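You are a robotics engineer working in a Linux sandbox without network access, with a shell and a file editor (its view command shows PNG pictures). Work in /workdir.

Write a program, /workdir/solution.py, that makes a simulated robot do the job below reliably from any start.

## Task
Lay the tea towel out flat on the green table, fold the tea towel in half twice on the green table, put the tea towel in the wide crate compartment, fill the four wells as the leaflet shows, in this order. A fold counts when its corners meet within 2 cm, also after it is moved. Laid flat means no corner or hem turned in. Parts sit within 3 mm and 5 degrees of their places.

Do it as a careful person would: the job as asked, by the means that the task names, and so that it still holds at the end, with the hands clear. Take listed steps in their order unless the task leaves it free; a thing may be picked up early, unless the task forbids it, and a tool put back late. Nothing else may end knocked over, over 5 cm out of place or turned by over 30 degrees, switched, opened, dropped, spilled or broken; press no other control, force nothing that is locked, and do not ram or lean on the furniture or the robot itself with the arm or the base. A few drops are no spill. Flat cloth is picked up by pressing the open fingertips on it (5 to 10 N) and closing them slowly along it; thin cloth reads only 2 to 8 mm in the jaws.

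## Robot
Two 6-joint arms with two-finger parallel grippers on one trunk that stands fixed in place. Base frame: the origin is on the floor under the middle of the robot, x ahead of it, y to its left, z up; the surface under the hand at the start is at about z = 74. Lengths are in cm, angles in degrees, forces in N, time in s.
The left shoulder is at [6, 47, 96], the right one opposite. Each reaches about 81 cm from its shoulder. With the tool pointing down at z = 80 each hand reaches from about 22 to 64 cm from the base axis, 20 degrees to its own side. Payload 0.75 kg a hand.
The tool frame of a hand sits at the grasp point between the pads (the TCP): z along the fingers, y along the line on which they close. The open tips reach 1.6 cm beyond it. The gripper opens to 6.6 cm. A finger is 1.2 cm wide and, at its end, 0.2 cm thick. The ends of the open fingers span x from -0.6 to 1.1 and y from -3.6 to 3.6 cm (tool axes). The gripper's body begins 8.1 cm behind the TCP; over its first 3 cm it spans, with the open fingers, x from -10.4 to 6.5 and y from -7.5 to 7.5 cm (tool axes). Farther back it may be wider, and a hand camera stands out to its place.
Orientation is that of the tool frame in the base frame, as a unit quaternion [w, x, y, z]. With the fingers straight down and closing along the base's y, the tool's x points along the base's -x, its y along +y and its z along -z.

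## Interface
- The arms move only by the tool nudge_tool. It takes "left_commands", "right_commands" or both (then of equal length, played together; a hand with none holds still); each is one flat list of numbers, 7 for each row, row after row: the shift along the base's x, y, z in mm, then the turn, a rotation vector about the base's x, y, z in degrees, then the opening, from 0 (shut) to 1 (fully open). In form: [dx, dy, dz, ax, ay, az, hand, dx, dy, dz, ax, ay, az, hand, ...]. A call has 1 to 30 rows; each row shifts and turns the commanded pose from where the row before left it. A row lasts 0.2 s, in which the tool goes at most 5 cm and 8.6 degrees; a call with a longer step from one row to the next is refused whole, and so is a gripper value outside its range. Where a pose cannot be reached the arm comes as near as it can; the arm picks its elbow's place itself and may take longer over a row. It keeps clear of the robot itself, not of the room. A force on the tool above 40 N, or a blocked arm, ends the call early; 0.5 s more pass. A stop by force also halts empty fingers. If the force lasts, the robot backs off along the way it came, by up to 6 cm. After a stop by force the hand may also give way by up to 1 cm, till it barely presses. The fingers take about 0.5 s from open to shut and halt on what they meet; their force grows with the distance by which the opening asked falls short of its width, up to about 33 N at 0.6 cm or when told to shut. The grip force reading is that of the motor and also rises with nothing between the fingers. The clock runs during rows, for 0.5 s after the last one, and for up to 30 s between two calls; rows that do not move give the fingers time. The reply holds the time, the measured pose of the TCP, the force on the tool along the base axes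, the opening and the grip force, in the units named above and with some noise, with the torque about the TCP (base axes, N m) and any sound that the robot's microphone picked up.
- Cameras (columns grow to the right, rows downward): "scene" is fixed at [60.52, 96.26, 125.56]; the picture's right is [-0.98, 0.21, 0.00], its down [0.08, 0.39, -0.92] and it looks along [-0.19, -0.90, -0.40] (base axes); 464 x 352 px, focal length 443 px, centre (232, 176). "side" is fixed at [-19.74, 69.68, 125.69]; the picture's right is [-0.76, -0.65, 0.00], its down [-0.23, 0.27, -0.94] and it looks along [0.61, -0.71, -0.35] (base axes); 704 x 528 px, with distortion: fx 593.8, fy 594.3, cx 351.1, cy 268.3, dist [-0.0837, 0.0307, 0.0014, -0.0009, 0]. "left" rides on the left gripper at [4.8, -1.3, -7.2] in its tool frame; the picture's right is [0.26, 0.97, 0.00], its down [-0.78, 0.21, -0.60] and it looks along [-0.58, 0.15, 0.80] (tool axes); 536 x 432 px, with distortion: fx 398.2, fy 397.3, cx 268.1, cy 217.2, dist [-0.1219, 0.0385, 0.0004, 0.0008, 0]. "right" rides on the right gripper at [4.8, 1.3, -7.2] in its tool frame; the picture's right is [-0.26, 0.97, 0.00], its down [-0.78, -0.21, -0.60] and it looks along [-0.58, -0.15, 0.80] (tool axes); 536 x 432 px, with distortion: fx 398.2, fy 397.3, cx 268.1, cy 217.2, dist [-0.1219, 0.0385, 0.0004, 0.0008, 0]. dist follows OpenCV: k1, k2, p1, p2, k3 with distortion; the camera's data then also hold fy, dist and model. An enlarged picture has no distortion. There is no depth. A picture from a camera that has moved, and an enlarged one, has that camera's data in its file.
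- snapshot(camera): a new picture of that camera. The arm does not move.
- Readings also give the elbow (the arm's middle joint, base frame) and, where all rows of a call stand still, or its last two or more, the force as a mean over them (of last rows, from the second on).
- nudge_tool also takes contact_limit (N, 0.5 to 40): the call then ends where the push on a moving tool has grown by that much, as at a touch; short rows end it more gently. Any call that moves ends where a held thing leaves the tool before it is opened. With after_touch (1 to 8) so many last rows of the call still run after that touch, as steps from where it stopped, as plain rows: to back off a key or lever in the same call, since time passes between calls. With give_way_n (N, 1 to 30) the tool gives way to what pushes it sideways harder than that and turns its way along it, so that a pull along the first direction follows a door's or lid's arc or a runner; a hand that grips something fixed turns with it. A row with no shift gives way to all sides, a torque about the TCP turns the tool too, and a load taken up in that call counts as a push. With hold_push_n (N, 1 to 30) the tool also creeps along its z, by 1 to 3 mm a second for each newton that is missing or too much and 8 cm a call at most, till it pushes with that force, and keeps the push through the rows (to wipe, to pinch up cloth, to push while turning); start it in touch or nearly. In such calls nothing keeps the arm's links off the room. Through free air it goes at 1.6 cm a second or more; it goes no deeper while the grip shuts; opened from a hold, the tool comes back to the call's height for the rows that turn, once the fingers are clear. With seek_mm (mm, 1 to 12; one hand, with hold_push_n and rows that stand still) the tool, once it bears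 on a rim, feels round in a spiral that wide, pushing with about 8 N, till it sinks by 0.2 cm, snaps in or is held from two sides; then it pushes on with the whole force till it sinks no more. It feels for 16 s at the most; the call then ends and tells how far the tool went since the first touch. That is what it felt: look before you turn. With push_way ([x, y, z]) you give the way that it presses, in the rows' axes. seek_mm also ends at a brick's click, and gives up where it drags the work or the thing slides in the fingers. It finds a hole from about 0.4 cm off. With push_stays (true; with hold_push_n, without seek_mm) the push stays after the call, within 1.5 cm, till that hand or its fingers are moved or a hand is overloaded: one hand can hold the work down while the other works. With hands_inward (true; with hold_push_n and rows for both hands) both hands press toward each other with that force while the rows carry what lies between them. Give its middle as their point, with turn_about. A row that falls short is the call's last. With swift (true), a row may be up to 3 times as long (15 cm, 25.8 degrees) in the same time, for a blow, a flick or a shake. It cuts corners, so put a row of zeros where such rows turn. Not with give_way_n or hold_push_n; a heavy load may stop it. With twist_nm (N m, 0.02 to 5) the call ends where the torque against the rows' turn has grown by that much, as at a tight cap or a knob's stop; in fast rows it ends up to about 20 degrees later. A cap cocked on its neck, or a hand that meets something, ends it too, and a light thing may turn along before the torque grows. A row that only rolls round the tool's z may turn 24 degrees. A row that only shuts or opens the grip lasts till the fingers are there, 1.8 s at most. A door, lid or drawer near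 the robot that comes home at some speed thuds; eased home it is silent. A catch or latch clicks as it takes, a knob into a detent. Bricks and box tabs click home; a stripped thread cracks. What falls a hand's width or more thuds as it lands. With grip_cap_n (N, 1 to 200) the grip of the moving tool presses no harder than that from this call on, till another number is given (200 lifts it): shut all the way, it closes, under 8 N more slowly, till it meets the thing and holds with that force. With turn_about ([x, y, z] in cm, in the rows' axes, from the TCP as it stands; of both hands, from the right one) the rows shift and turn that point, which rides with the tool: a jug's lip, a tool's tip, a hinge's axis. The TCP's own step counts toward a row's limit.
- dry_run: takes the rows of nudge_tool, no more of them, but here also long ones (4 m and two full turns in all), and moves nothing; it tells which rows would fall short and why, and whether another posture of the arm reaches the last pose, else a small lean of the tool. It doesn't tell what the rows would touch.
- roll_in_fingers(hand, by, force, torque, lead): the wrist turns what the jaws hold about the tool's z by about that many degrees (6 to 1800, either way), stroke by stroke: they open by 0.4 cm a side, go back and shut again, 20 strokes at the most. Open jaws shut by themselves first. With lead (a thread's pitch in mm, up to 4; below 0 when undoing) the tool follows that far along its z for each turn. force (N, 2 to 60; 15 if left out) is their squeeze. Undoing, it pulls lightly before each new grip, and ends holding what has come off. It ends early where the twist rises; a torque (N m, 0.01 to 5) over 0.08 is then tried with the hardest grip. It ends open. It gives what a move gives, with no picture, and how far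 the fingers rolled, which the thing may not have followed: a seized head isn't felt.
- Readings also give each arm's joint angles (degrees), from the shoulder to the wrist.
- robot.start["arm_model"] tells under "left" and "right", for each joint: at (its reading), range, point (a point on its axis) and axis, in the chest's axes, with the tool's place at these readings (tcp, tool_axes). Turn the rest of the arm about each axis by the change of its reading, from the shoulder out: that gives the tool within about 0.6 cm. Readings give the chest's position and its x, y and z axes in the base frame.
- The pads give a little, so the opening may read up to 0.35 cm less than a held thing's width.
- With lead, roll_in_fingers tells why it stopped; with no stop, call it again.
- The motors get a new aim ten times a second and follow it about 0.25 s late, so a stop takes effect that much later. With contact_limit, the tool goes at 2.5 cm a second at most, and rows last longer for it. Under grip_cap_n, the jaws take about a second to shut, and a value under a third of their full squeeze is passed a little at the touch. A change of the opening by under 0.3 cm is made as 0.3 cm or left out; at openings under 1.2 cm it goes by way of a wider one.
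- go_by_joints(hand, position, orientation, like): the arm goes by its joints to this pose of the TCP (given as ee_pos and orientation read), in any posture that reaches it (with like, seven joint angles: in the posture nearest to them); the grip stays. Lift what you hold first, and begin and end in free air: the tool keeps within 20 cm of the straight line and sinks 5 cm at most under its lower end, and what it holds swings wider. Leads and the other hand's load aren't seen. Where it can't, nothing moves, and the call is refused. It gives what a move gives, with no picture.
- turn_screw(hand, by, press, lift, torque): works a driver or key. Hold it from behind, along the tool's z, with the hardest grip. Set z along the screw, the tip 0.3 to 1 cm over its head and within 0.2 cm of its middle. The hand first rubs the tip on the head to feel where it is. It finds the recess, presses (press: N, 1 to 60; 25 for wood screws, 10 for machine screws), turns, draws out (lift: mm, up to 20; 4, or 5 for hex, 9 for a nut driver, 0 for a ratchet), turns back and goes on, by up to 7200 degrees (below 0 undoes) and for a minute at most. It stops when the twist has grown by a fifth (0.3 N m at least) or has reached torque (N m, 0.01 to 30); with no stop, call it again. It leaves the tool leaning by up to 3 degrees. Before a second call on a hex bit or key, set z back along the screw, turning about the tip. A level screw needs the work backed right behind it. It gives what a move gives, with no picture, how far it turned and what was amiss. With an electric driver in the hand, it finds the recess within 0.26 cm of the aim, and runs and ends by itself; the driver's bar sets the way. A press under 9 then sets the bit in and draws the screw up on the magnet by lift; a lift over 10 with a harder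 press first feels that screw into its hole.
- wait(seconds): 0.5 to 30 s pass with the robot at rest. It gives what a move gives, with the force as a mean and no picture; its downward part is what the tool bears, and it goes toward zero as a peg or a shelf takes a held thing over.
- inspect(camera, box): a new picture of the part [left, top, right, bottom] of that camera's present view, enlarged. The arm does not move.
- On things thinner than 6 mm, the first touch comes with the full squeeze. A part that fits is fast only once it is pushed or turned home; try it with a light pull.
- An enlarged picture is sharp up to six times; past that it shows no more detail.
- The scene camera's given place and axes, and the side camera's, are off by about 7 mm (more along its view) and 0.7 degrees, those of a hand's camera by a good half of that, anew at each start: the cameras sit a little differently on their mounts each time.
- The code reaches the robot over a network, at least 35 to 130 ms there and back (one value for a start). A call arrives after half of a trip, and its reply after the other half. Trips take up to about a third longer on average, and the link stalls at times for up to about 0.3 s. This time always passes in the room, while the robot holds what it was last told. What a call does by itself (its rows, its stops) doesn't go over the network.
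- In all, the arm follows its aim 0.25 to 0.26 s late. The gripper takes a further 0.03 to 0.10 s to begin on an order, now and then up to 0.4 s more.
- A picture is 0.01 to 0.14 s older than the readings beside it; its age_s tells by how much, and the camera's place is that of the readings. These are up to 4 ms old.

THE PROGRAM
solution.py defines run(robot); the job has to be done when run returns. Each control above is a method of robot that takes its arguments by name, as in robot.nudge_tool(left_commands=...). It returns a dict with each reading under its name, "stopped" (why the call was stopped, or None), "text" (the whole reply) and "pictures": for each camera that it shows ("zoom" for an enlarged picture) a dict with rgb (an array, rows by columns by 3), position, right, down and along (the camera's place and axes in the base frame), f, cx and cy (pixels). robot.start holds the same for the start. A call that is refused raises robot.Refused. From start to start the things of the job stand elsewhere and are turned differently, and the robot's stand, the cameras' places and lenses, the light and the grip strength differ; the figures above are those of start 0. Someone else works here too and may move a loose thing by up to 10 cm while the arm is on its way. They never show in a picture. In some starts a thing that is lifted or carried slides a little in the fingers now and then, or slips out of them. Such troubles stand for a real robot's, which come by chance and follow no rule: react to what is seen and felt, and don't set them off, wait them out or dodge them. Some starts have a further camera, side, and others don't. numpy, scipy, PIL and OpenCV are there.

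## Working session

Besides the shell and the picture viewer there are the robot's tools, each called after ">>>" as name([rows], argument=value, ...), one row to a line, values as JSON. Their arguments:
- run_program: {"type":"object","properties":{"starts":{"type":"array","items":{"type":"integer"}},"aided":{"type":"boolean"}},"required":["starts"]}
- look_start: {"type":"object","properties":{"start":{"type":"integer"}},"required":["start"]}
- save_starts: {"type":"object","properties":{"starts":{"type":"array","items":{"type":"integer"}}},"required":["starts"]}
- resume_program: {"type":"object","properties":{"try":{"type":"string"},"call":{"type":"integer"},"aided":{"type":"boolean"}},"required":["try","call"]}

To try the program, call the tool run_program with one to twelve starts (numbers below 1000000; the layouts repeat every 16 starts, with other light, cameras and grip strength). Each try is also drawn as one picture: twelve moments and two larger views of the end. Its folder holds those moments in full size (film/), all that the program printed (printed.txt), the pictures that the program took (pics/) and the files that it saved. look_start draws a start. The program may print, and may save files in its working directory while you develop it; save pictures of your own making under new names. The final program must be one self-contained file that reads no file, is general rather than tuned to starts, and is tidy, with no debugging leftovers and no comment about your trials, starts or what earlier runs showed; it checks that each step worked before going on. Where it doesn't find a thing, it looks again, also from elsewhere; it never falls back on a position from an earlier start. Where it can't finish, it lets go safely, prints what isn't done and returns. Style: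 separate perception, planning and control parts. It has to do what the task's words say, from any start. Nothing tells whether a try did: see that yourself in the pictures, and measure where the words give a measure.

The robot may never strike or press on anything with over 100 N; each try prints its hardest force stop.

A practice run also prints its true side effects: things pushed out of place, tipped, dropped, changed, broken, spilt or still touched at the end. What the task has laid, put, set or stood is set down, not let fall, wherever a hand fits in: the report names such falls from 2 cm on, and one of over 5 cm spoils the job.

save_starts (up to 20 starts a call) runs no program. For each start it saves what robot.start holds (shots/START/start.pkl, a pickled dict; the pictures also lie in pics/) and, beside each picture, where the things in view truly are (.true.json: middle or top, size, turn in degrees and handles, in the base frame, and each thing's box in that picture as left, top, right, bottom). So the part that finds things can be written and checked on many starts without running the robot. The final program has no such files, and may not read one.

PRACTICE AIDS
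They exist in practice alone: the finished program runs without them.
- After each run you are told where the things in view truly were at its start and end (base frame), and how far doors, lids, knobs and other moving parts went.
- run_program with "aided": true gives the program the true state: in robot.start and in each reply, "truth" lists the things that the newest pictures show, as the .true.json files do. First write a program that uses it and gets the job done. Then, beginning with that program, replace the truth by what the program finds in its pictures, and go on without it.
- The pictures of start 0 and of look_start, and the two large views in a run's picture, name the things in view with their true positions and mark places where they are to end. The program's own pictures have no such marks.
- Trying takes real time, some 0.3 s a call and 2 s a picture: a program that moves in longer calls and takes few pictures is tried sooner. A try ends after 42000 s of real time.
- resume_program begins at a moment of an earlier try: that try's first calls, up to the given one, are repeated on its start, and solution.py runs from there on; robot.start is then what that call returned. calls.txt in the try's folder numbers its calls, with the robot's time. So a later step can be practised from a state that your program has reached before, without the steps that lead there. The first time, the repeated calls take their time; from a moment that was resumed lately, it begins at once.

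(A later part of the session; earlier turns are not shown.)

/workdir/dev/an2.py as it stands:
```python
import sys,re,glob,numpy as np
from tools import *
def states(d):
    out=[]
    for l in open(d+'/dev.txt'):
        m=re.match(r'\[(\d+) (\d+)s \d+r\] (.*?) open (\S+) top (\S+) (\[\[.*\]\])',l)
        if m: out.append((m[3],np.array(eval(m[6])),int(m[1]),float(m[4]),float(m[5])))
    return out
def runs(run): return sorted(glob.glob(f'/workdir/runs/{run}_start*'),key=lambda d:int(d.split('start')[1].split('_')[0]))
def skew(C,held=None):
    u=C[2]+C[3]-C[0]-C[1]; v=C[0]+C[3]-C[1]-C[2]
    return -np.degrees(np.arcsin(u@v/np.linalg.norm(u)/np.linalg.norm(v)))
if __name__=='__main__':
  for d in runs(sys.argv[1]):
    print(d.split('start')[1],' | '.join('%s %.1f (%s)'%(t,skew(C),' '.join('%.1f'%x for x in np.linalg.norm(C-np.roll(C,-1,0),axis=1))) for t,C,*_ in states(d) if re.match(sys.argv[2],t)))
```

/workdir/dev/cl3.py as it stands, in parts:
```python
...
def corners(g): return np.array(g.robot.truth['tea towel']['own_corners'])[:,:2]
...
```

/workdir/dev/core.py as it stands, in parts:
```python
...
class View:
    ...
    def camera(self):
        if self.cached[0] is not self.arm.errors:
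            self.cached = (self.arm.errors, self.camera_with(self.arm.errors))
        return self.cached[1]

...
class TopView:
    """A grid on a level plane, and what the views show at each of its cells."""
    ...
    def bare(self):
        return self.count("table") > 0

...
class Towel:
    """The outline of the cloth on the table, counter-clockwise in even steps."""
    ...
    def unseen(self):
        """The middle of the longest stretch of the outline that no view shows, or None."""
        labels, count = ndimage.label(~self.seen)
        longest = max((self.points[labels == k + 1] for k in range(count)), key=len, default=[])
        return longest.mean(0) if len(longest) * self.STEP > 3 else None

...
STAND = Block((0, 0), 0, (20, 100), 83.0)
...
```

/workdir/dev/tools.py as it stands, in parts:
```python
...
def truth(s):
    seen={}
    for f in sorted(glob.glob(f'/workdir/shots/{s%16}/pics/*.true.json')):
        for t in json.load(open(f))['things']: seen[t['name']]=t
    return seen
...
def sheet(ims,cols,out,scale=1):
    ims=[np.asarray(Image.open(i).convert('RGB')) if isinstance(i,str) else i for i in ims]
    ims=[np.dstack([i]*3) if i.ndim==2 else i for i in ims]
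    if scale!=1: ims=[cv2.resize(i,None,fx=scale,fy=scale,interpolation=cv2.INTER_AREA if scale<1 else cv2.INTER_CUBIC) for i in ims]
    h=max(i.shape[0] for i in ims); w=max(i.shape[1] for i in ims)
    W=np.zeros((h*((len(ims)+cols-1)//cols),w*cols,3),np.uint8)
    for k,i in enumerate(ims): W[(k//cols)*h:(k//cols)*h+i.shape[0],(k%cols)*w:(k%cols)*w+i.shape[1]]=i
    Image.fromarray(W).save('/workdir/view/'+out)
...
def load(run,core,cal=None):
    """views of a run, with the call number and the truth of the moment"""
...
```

View /workdir/view/a.png

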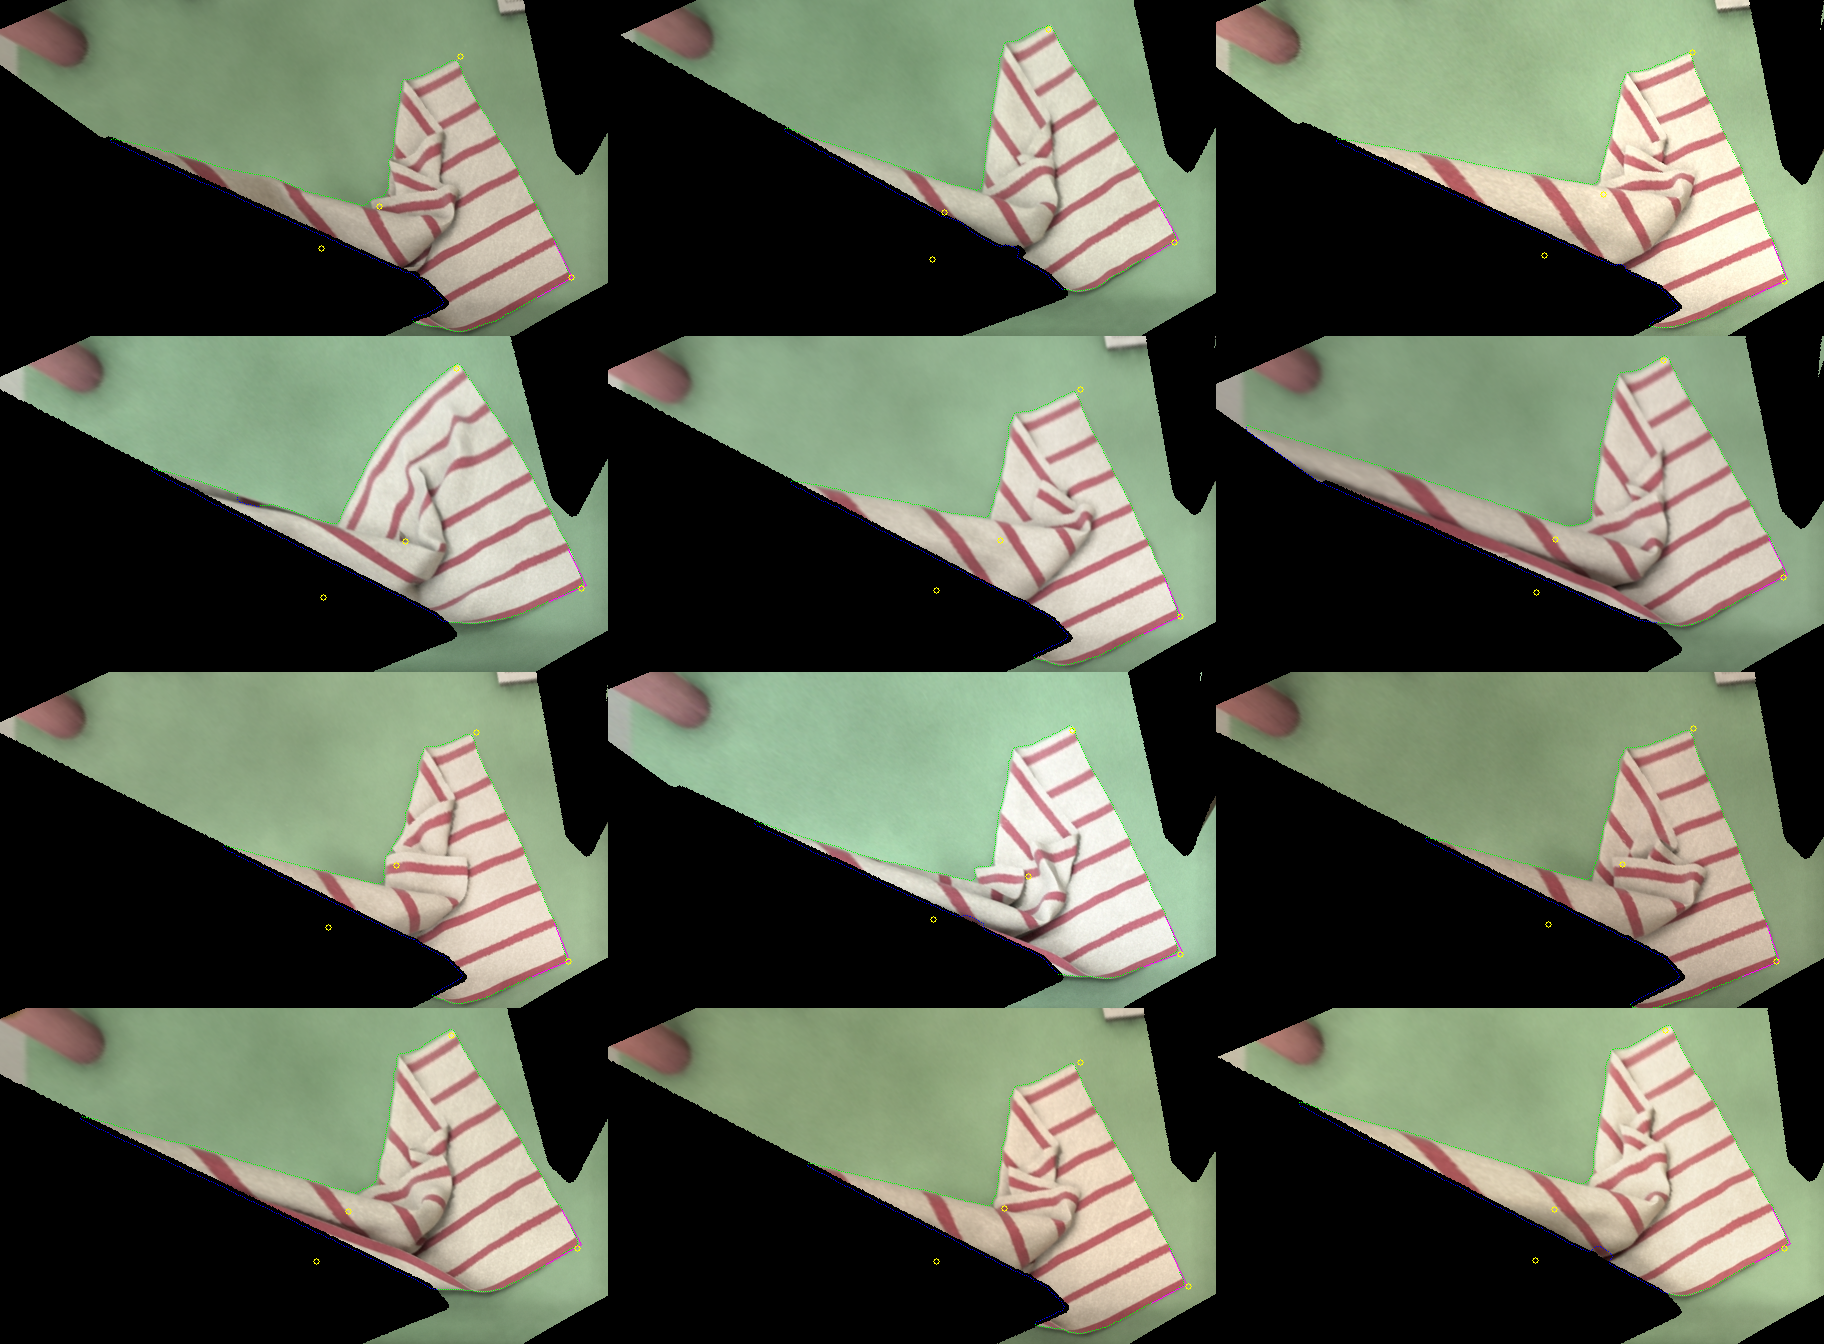

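View /workdir/view/b.png

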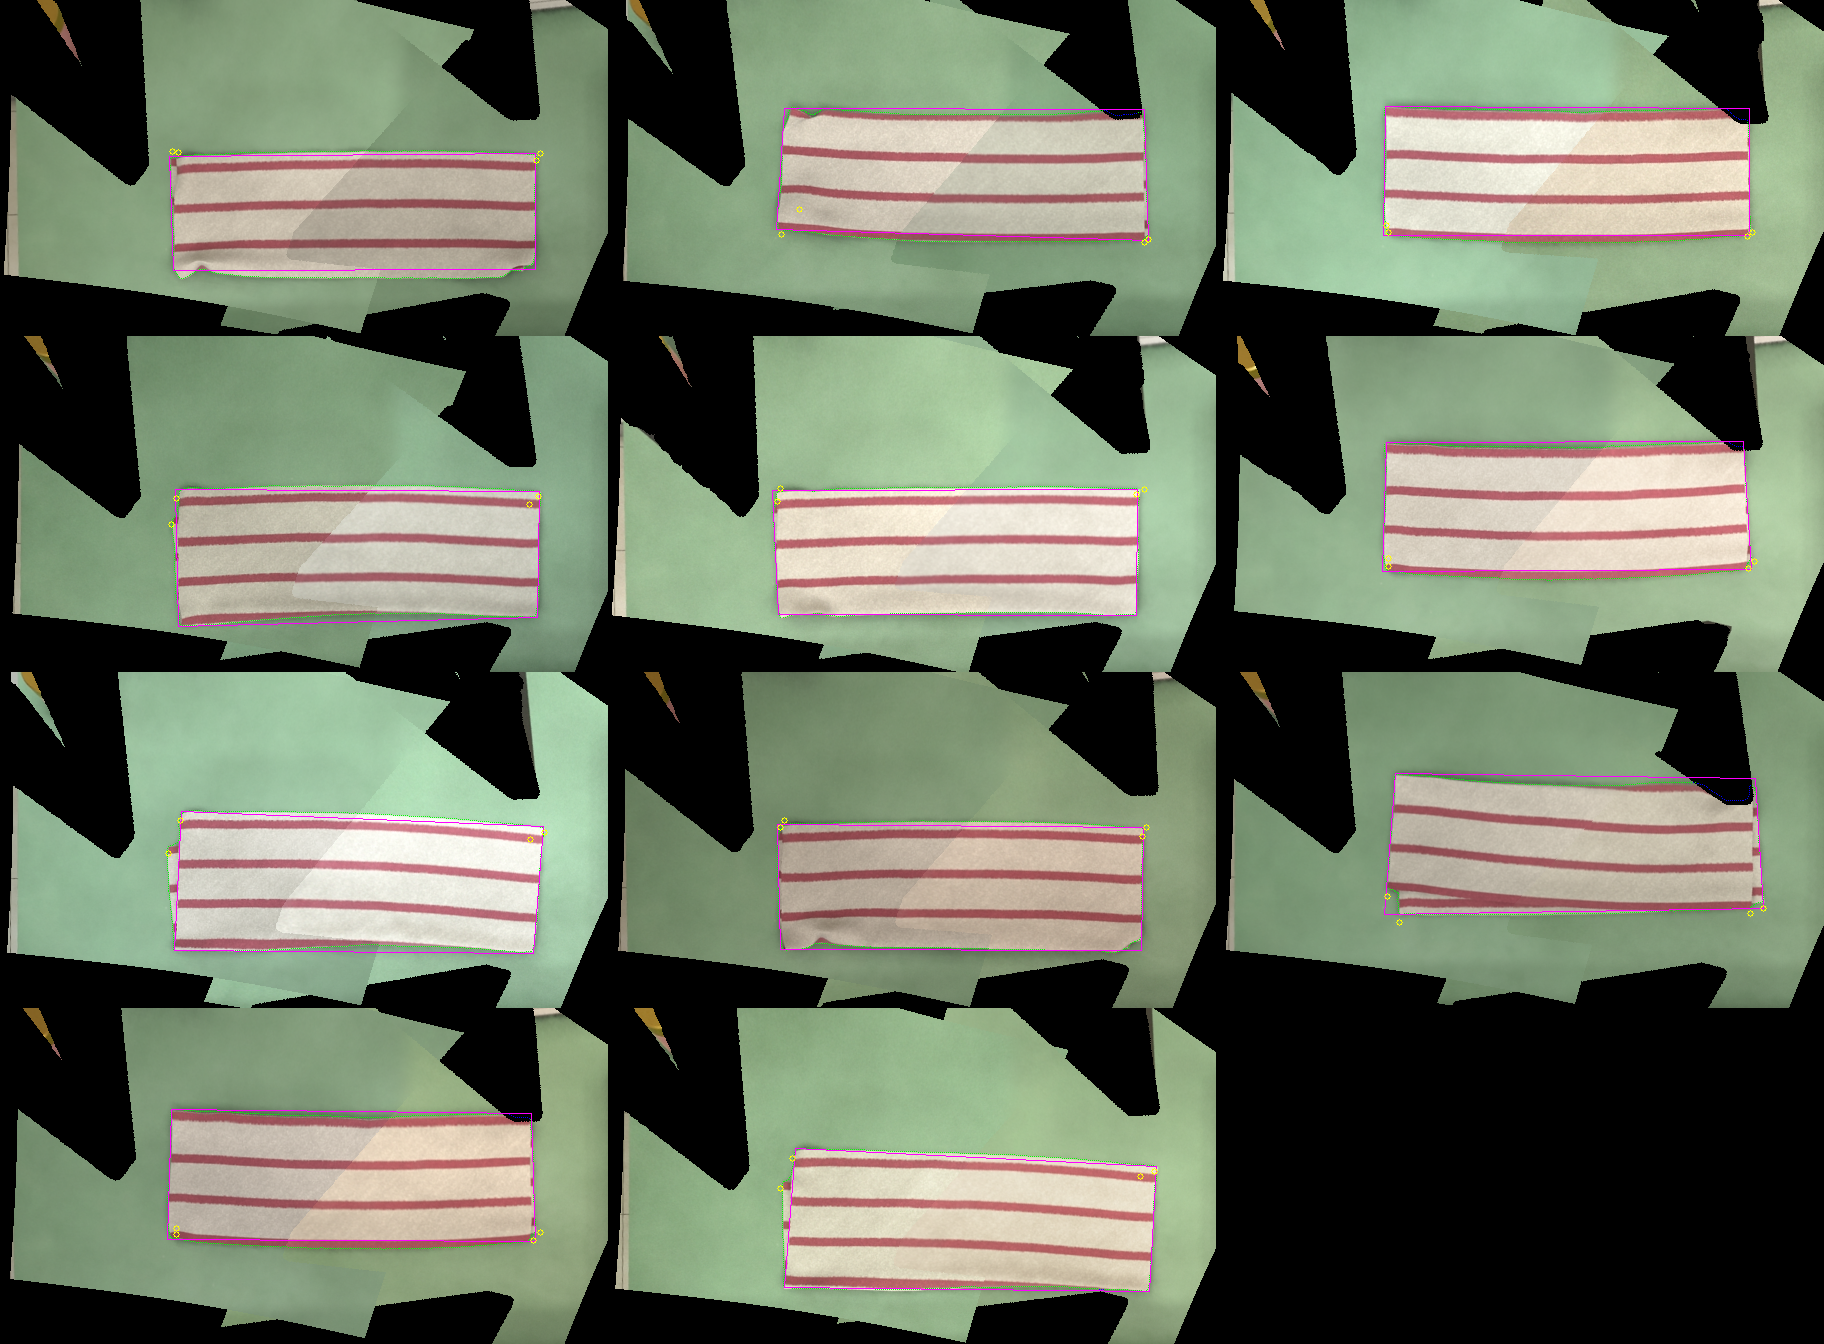

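```bash
cd /workdir/dev; cat c2.py; cat > p7.py <<'EOF'
from tools import *
from an2 import states,runs
import core,time,sys
from core import *
ims=[]
for d in runs('019'):
    s=int(d.split('start')[1]); arms,V=load(f'019_start{s}',core,pickle.load(open(f'/workdir/runs/012_start{s}/cal.pkl','rb')))
    for t,C,k,*r in states(d):
        if t!='overhang': continue
        W=[v for v in V if v.n<=k][-2:]; top=TopView(W[:1],(24,44),(52,60),.1); T=Towel(W,(21.2,-19),(68,54),[STAND]); q=T.quad
        rows=top.bare[top.bare[:,20]]; e=60-rows[:,::-1].argmax(1)*.1
        print(s,np.percentile(e,[10,50,90]).round(1),W[0].camera.p.round(),q.corners[:2].round(1).ravel(),C[[1,0],:2].ravel(),C[2:,1:].ravel(),q.leftward.round(2),T.unseen())
        if len(ims)<6: ims+=[W[0].rgb,[v for v in V if v.n>k][0].rgb,[v for v in V if v.n>k][1].rgb]
sheet(ims,3,'a.png')
EOF
python3 p7.py
```

```text
from c1 import *
def seg(a,b,step=0.5,trim=0.25):
    a,b=np.array(a,float),np.array(b,float); L=np.linalg.norm(b-a); t=(b-a)/L
    s=np.linspace(trim,L-trim,max(2,int(L/step)))[:,None]; return np.c_[a+s*t,np.tile(t,(len(s),1))]
def rect(cx,cy,a,b,z,step=0.5):
    c=[(cx-a,cy-b,z),(cx+a,cy-b,z),(cx+a,cy+b,z),(cx-a,cy+b,z)]
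    return np.vstack([seg(c[i],c[(i+1)%4],step) for i in range(4)])
def circ(cx,cy,r,z,n=30):
    t=np.linspace(0,2*np.pi,n,endpoint=False); return np.c_[cx+r*np.cos(t),cy+r*np.sin(t),t*0+z,-np.sin(t),np.cos(t),t*0]
def model(w):
    wy=w[0]; z=w[1]
    return np.vstack([circ(w[2],wy,w[3],z),rect(w[4],wy,w[5],w[6],z,.3),rect(w[7],wy,w[8],w[9],z,.3),circ(w[10],wy,w[11],z,20)])
W0=np.array([-10.6,3.6,9.52,2.8,2.54,1.02,2.6,-3.56,.87,1.9,-9.82,1.7])
def fingermask(vs):
    m=np.percentile([v['rgb'].max(2) for v in vs],70,axis=0)<75
    return cv2.dilate(cv2.morphologyEx(m.astype(np.uint8),cv2.MORPH_CLOSE,np.ones((9,9))),np.ones((11,11)))>0
def edges(p,R,c,M,bad,rng,feat):
    u=proj(p,M[:,:3],R,c); t=proj(p,M[:,:3]+M[:,3:]*.01,R,c)-u; n=np.c_[t[:,1],-t[:,0]]/np.linalg.norm(t,axis=1)[:,None]
    s=np.arange(-rng-1,rng+1.01,.5); P=u[:,None]+s[None,:,None]*n[:,None]
    ok=(P[...,0]>2).all(1)&(P[...,0]<533).all(1)&(P[...,1]>2).all(1)&(P[...,1]<429).all(1)&(((M[:,:3]-c)@R)[:,2]>5)
    ok&=map_coordinates(bad.astype(float),[P[...,1],P[...,0]],order=0).max(1)==0
    v=map_coordinates(feat,[P[...,1],P[...,0]],order=1); g=abs(v[:,2:]-v[:,:-2]); k=g[:,1:-1].argmax(1)+1; i=np.arange(len(k))
    a,b,cc=g[i,k-1],g[i,k],g[i,k+1]; d=s[1:-1][k]+.25*np.clip((a-cc)/(a-2*b+cc-1e-9),-1,1)
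    ok&=(b>0.02)&(abs(d)<rng-.5)
    return ok,u+d[:,None]*n,n
def outer(c,C):
    out=[]
    cs=np.array([(-14,-14.4),(14,-14.4),(14,14.4),(-14,14.4)])
    for i in range(4):
        a,b=cs[i],cs[(i+1)%4]; n=unit([b[1]-a[1],a[0]-b[0]]); z=0 if (c[:2]-C[:2]-a)@n>0 else 3.6
        out.append(seg([*a,z],[*b,z],.6,1))
    return np.vstack(out)
def refine(p,C,x,bad,w=W0):
    f=cv2.GaussianBlur(p['rgb'].astype(np.float32),(0,0),0.8); lum=np.log(f.sum(2)+20); ch=f[...,0]-f[...,1]; ch=ch/250
    off=np.r_[C,0,0,0]
    for rng in(5,3,2.5):
        R=vrot(x[:3])@camR(p); c=p['position']+x[3:]
        M1=model(w)+off; M2=outer(c,C)+off
        o1,u1,n1=edges(p,R,c,M1,bad,rng,lum); o2,u2,n2=edges(p,R,c,M2,bad,rng,ch)
        X=np.vstack([M1[o1],M2[o2]])[:,:3]; u=np.vstack([u1[o1],u2[o2]]); n=np.vstack([n1[o1],n2[o2]])
        o=least_squares(lambda x:np.r_[((proj(p,X,vrot(x[:3])@camR(p),p['position']+x[3:])-u)*n).sum(1),x[3:]*.3],x,loss='cauchy',f_scale=.5); x=o.x
    cov=np.linalg.pinv(o.jac.T@o.jac)*.25
    return x,np.median(abs(o.fun)),np.sqrt(np.diag(cov)),(o1,u1,n1,M2[o2,:3],u2[o2],n2[o2])
if __name__=='__main__':
  D={}
  for s in (0,11,3):
    C=np.array([42,-34 if s==3 else -44,74.]); vs=views(f'004_start{s}','right'); bad=fingermask(vs); D[s]=[]
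    for i,p in enumerate(vs):
        if i<2 or (i-2)%4==3: continue
        x,n,m=silfit(p,C); x,m,sd,e=refine(p,C,x,bad)
        if e[0].sum()<40: continue
        R=vrot(x[:3])@camR(p); c=p['position']+x[3:]; Rt=quat_R(p['read']['right_orientation']); pt=np.array(p['read']['right_ee_pos'])
        dt=c+vrot(x[:3])@(pt-p['position'])-pt
        print(s,i,'rot',x[:3],'in tool',Rt.T@x[:3],'dtcp',dt,'in tool',Rt.T@dt,'res %.2f'%m,sd[:3].max().round(2))
        D[s].append((p,x,e,C))
  pickle.dump(D,open('d2.pkl','wb'))
3 [56.2 56.3 56.4] [ 36.  49. 102.] [30.5 11.7 44.7 11.3] [44.4 11.1 44.9 10.8] [56.7 74.1 55.9 74.4] [-0.02  1.  ] [29.23 39.42]
19 [56.1 56.2 56.3] [ 36.  48. 102.] [30.1 12.9 46.5 13.4] [30.2 13.3 30.6 12.7] [57.6 73.  58.  72.9] [-0.04  1.  ] [29.45 35.37]
35 [56.1 56.4 56.5] [ 36.  49. 102.] [29.7 12.8 45.3 12.5] [44.8 12.4 45.4 11.7] [57.6 73.7 57.2 74.2] [-0.01  1.  ] [30.29 36.11]
51 [56.4 56.4 56.5] [ 37.  48. 101.] [36.1  7.8 52.9 10.6] [36.4  8.1 37.3  7.5] [52.6 74.1 52.7 74.1] [-0.17  0.99] [30.87 41.29]
67 [56.1 56.2 56.3] [ 36.  48. 102.] [30.1 13.4 45.3 13. ] [44.4 12.9 45.6 12.5] [58.1 73.4 57.8 73.7] [-0.02  1.  ] [30.13 36.07]
83 [56.6 56.7 56.7] [ 36.  49. 102.] [30.  12.9 46.6 13.7] [30.4 13.1 31.3 12.3] [57.7 73.4 57.8 73.4] [-0.05  1.  ] [30.15 34.9 ]
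```

View /workdir/view/a.png

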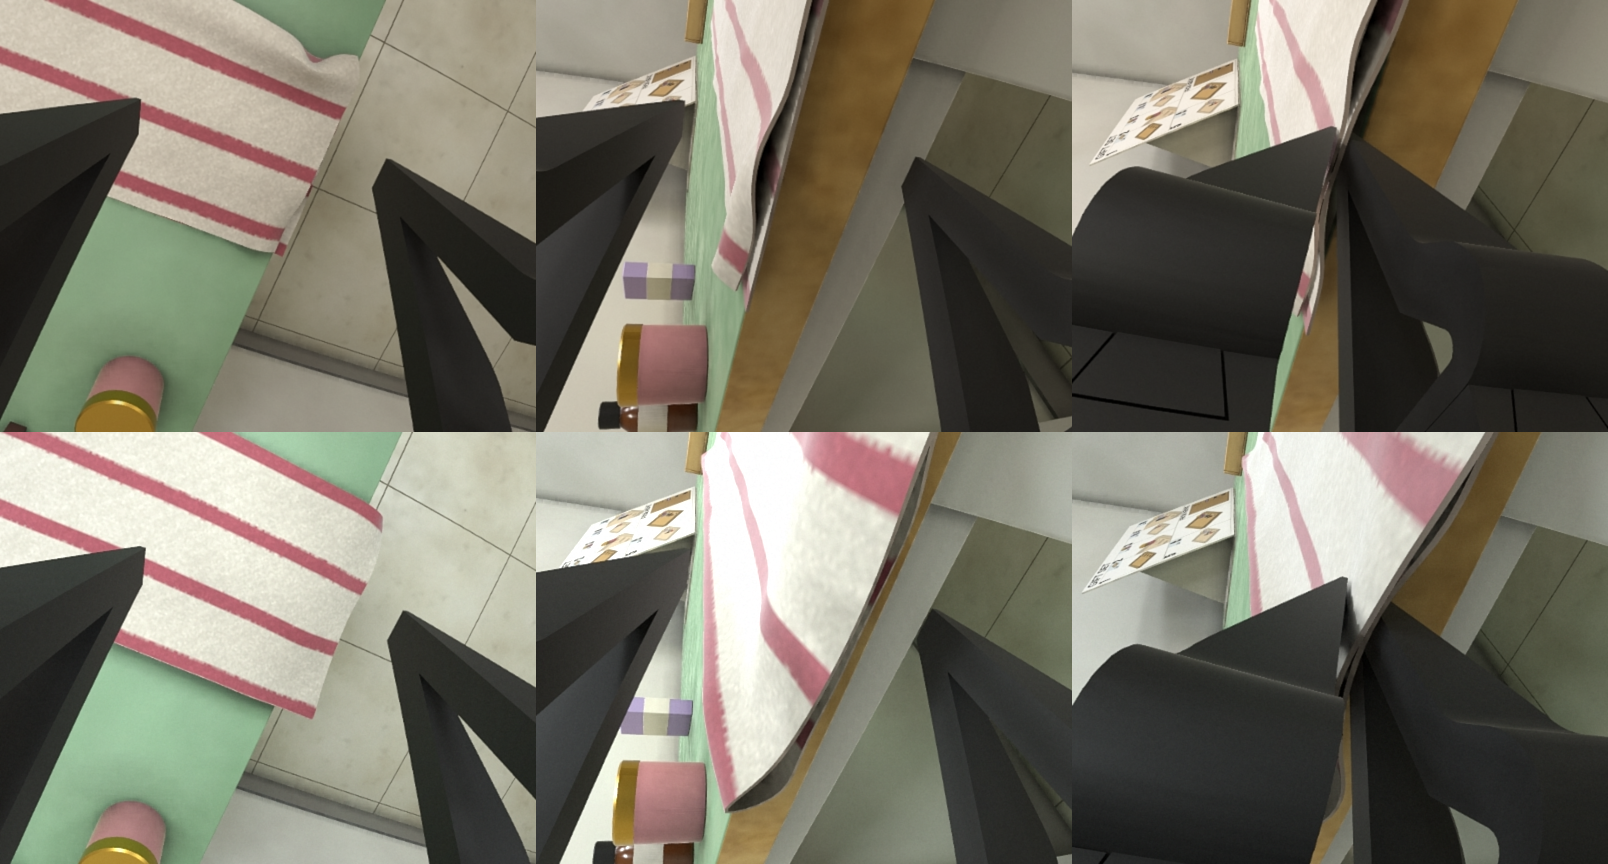

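```bash
cd /workdir/dev; python3 - <<'EOF'
from tools import *
for s in range(16):
    T=truth(s); C=np.array(T['tea towel']['own_corners'])[:,:2]; n=np.linalg.norm
    print(s,T['green table']['top'][:2],'c2',C[2],'%.0f'%n(C[2]-[6,47]),'c3',C[3],'%.0f'%n(C[3]-[6,-47]),'root',(C[0]+C[1])/2,[[round(x) for x in T[k]['centre'][:2]] for k in ('candle tin','wax melt bar','blue matchbox','small oil bottle') if k in T])
EOF
cat fake.py t9.py
```

```text
0 [54.9, -14.0] c2 [61.1  6. ] 69 c3 [ 52.5 -19.1] 54 root [47.1  5.5] [[72, 29], [50, 12], [52, 36], [40, 24]]
1 [54.9, -19.0] c2 [51.6  3.2] 63 c3 [ 53.2 -23.7] 53 root [40.2  -1.45] [[58, 1], [54, 16], [40, 17], [34, 25]]
2 [54.9, -4.0] c2 [56.4  0.1] 69 c3 [ 33.  -10.7] 45 root [40.75 12.6 ] [[48, 20], [69, 24], [48, 50], [30, 22]]
3 [55.0, -4.0] c2 [55.5 14.3] 59 c3 [ 46.7 -12. ] 54 root [38.05 11.75] [[44, 35], [59, 25], [29, 26], [48, 43]]
4 [55.0, -14.0] c2 [60.6 -2.6] 74 c3 [ 37.7 -12.9] 47 root [43.85  7.35] [[64, 16], [56, 17], [51, 39], [30, 7]]
5 [54.9, -4.0] c2 [59.8 20.1] 60 c3 [50.5 -5.8] 61 root [42.3 18.9] [[59, 48], [28, 35], [41, 22], [34, 41]]
6 [55.0, -14.0] c2 [57.5 -8.8] 76 c3 [ 32.8 -22.5] 36 root [41.65 -0.1 ] [[33, 11], [48, 15], [60, 23], [54, 32]]
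7 [54.9, -14.0] c2 [59.   3.2] 69 c3 [42.  -9.7] 52 root [49.3   9.45] [[39, 13], [36, 34], [31, 23], [69, 21]]
8 [59.9, -19.0] c2 [61.2  1.7] 71 c3 [ 50.5 -23.9] 50 root [44.2 -0.2] [[47, 8], [56, 18], [30, 5], [58, 26]]
9 [54.9, -14.0] c2 [59.8  1.9] 70 c3 [ 38.5 -13.9] 46 root [43.75  7.25] [[52, 22], [45, 36], [31, 7], [27, 30]]
10 [54.9, -14.0] c2 [62.9  4. ] 71 c3 [ 55.2 -19. ] 57 root [48.7  4. ] [[48, 35], [49, 20], [61, 36], [26, 8]]
11 [54.9, -14.0] c2 [61.6  2. ] 72 c3 [ 45.6 -18.2] 49 root [42.8   5.65] [[68, 17], [49, 26], [38, 23], [24, 27]]
12 [55.0, -14.0] c2 [58.3  9.3] 64 c3 [ 50.7 -13.8] 56 root [42.15 10.05] [[55, 26], [32, 29], [45, 37], [40, 17]]
13 [59.9, -19.0] c2 [63.3 -6.8] 79 c3 [ 51.3 -31.2] 48 root [46.25 -6.75] [[61, 4], [51, 18], [30, 14], [44, 36]]
14 [55.0, -24.0] c2 [ 59.2 -13. ] 80 c3 [ 40.  -28.4] 39 root [45.85 -7.45] [[42, 28], [38, 6], [49, 9], [29, 15]]
15 [54.9, -14.0] c2 [57.9  8.6] 65 c3 [ 47.9 -17.4] 51 root [38.35  3.15] [[55, 39], [32, 27], [32, 8], [50, 16]]
"""kinematic stand-in for dry checks"""
import sys,pickle,numpy as np,importlib.util
from tools import start,truth,Rot
spec=importlib.util.spec_from_file_location('sol','/workdir/solution.py'); sol=importlib.util.module_from_spec(spec); spec.loader.exec_module(sol)
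class Fake:
    Refused=RuntimeError
    def __init__(s,n):
        s.start=dict(start(n)); s.start['truth']=list(truth(n).values()); s.r=dict(s.start); s.g=sol.Rig(s); s.aim=dict(s.g.aim); s.t=0
    def nudge_tool(s,**kw):
        r=dict(s.r,stopped=None,text='',pictures={}); r.pop('arm_model',0); r.pop('truth',0)
        for h in sol.HANDS:
            rows=np.reshape(kw.get(h+'_commands',[]),(-1,7)); a=s.g.arms[h]
            for row in rows:
                k=3 if kw.get('swift') else 1; assert sol.norm(row[:3])<=50*k and sol.norm(row[3:6])<=8.6*k and 0<=row[6]<=1,row
                s.aim[h]=sol.Pose(s.aim[h].p+row[:3]/10,sol.turn_matrix(row[3:6])@s.aim[h].R); q=a.inverse(s.aim[h],-12)
                assert q is not None,(h,s.aim[h])
                if ((q<a.low)|(q>a.high)).any(): print('limit',h,q)
                F=a.sag(q)-a.rest_error(q,1); q=np.clip(np.array(r[h+'_joint angles'])[a.JOINTS],q+a.sag(q)-F,q+a.sag(q)+F); r[h+'_joint angles']=list(np.insert(q,2,0)); r[h+'_opening']=max(.2,row[6]*6.6)
                P=a.forward(q); r[h+'_ee_pos']=list(P.p); r[h+'_orientation']=list(np.roll(Rot.from_matrix(P.R).as_quat(),1))
            if len(rows): n=len(rows)
        s.t+=n*.2+.6; r['t']=s.t; s.r=r; return r
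    def snapshot(s,camera): return dict(pictures={camera:s.start['pictures'][camera]})
from fake import *
import os,time
for n in map(int,sys.argv[1:]):
    os.makedirs(f'/tmp/start{n}',exist_ok=True); os.chdir(f'/tmp/start{n}'); t0=time.time()
    f=Fake(n%16); sol.np.set_printoptions(precision=2)
    def tw(g,tag):
        x=36; T=g.robot.truth['tea towel']; C={'let go':[(59,-10),(29,-10),(31,17),(53,0)],'lay':[(59,-10.5),(29,-10.5),(29,34.5),(59,34.5)],'flipped':[(x,-10),(x,-10),(x+1,35),(x+1,35)],'overhang':[(30,13.6)]*2+[(30,58)]*2,'FOLD2':[(30,13.6)]*4,'SKID':[(33.5,-9)]*4}.get(tag[:7] if 'flipped' in tag else tag)
        if C: g.robot.truth['tea towel']=dict(T,own_corners=[list(c)+[74] for c in C],corners=[[30,-9,74],[52,-9,74],[52,6,74],[30,6,74]])
        return np.array(g.robot.truth['tea towel']['own_corners'],float)[:,:2]
    sol.tw=tw; sol.run(f); print(n,f.t,time.time()-t0)
```

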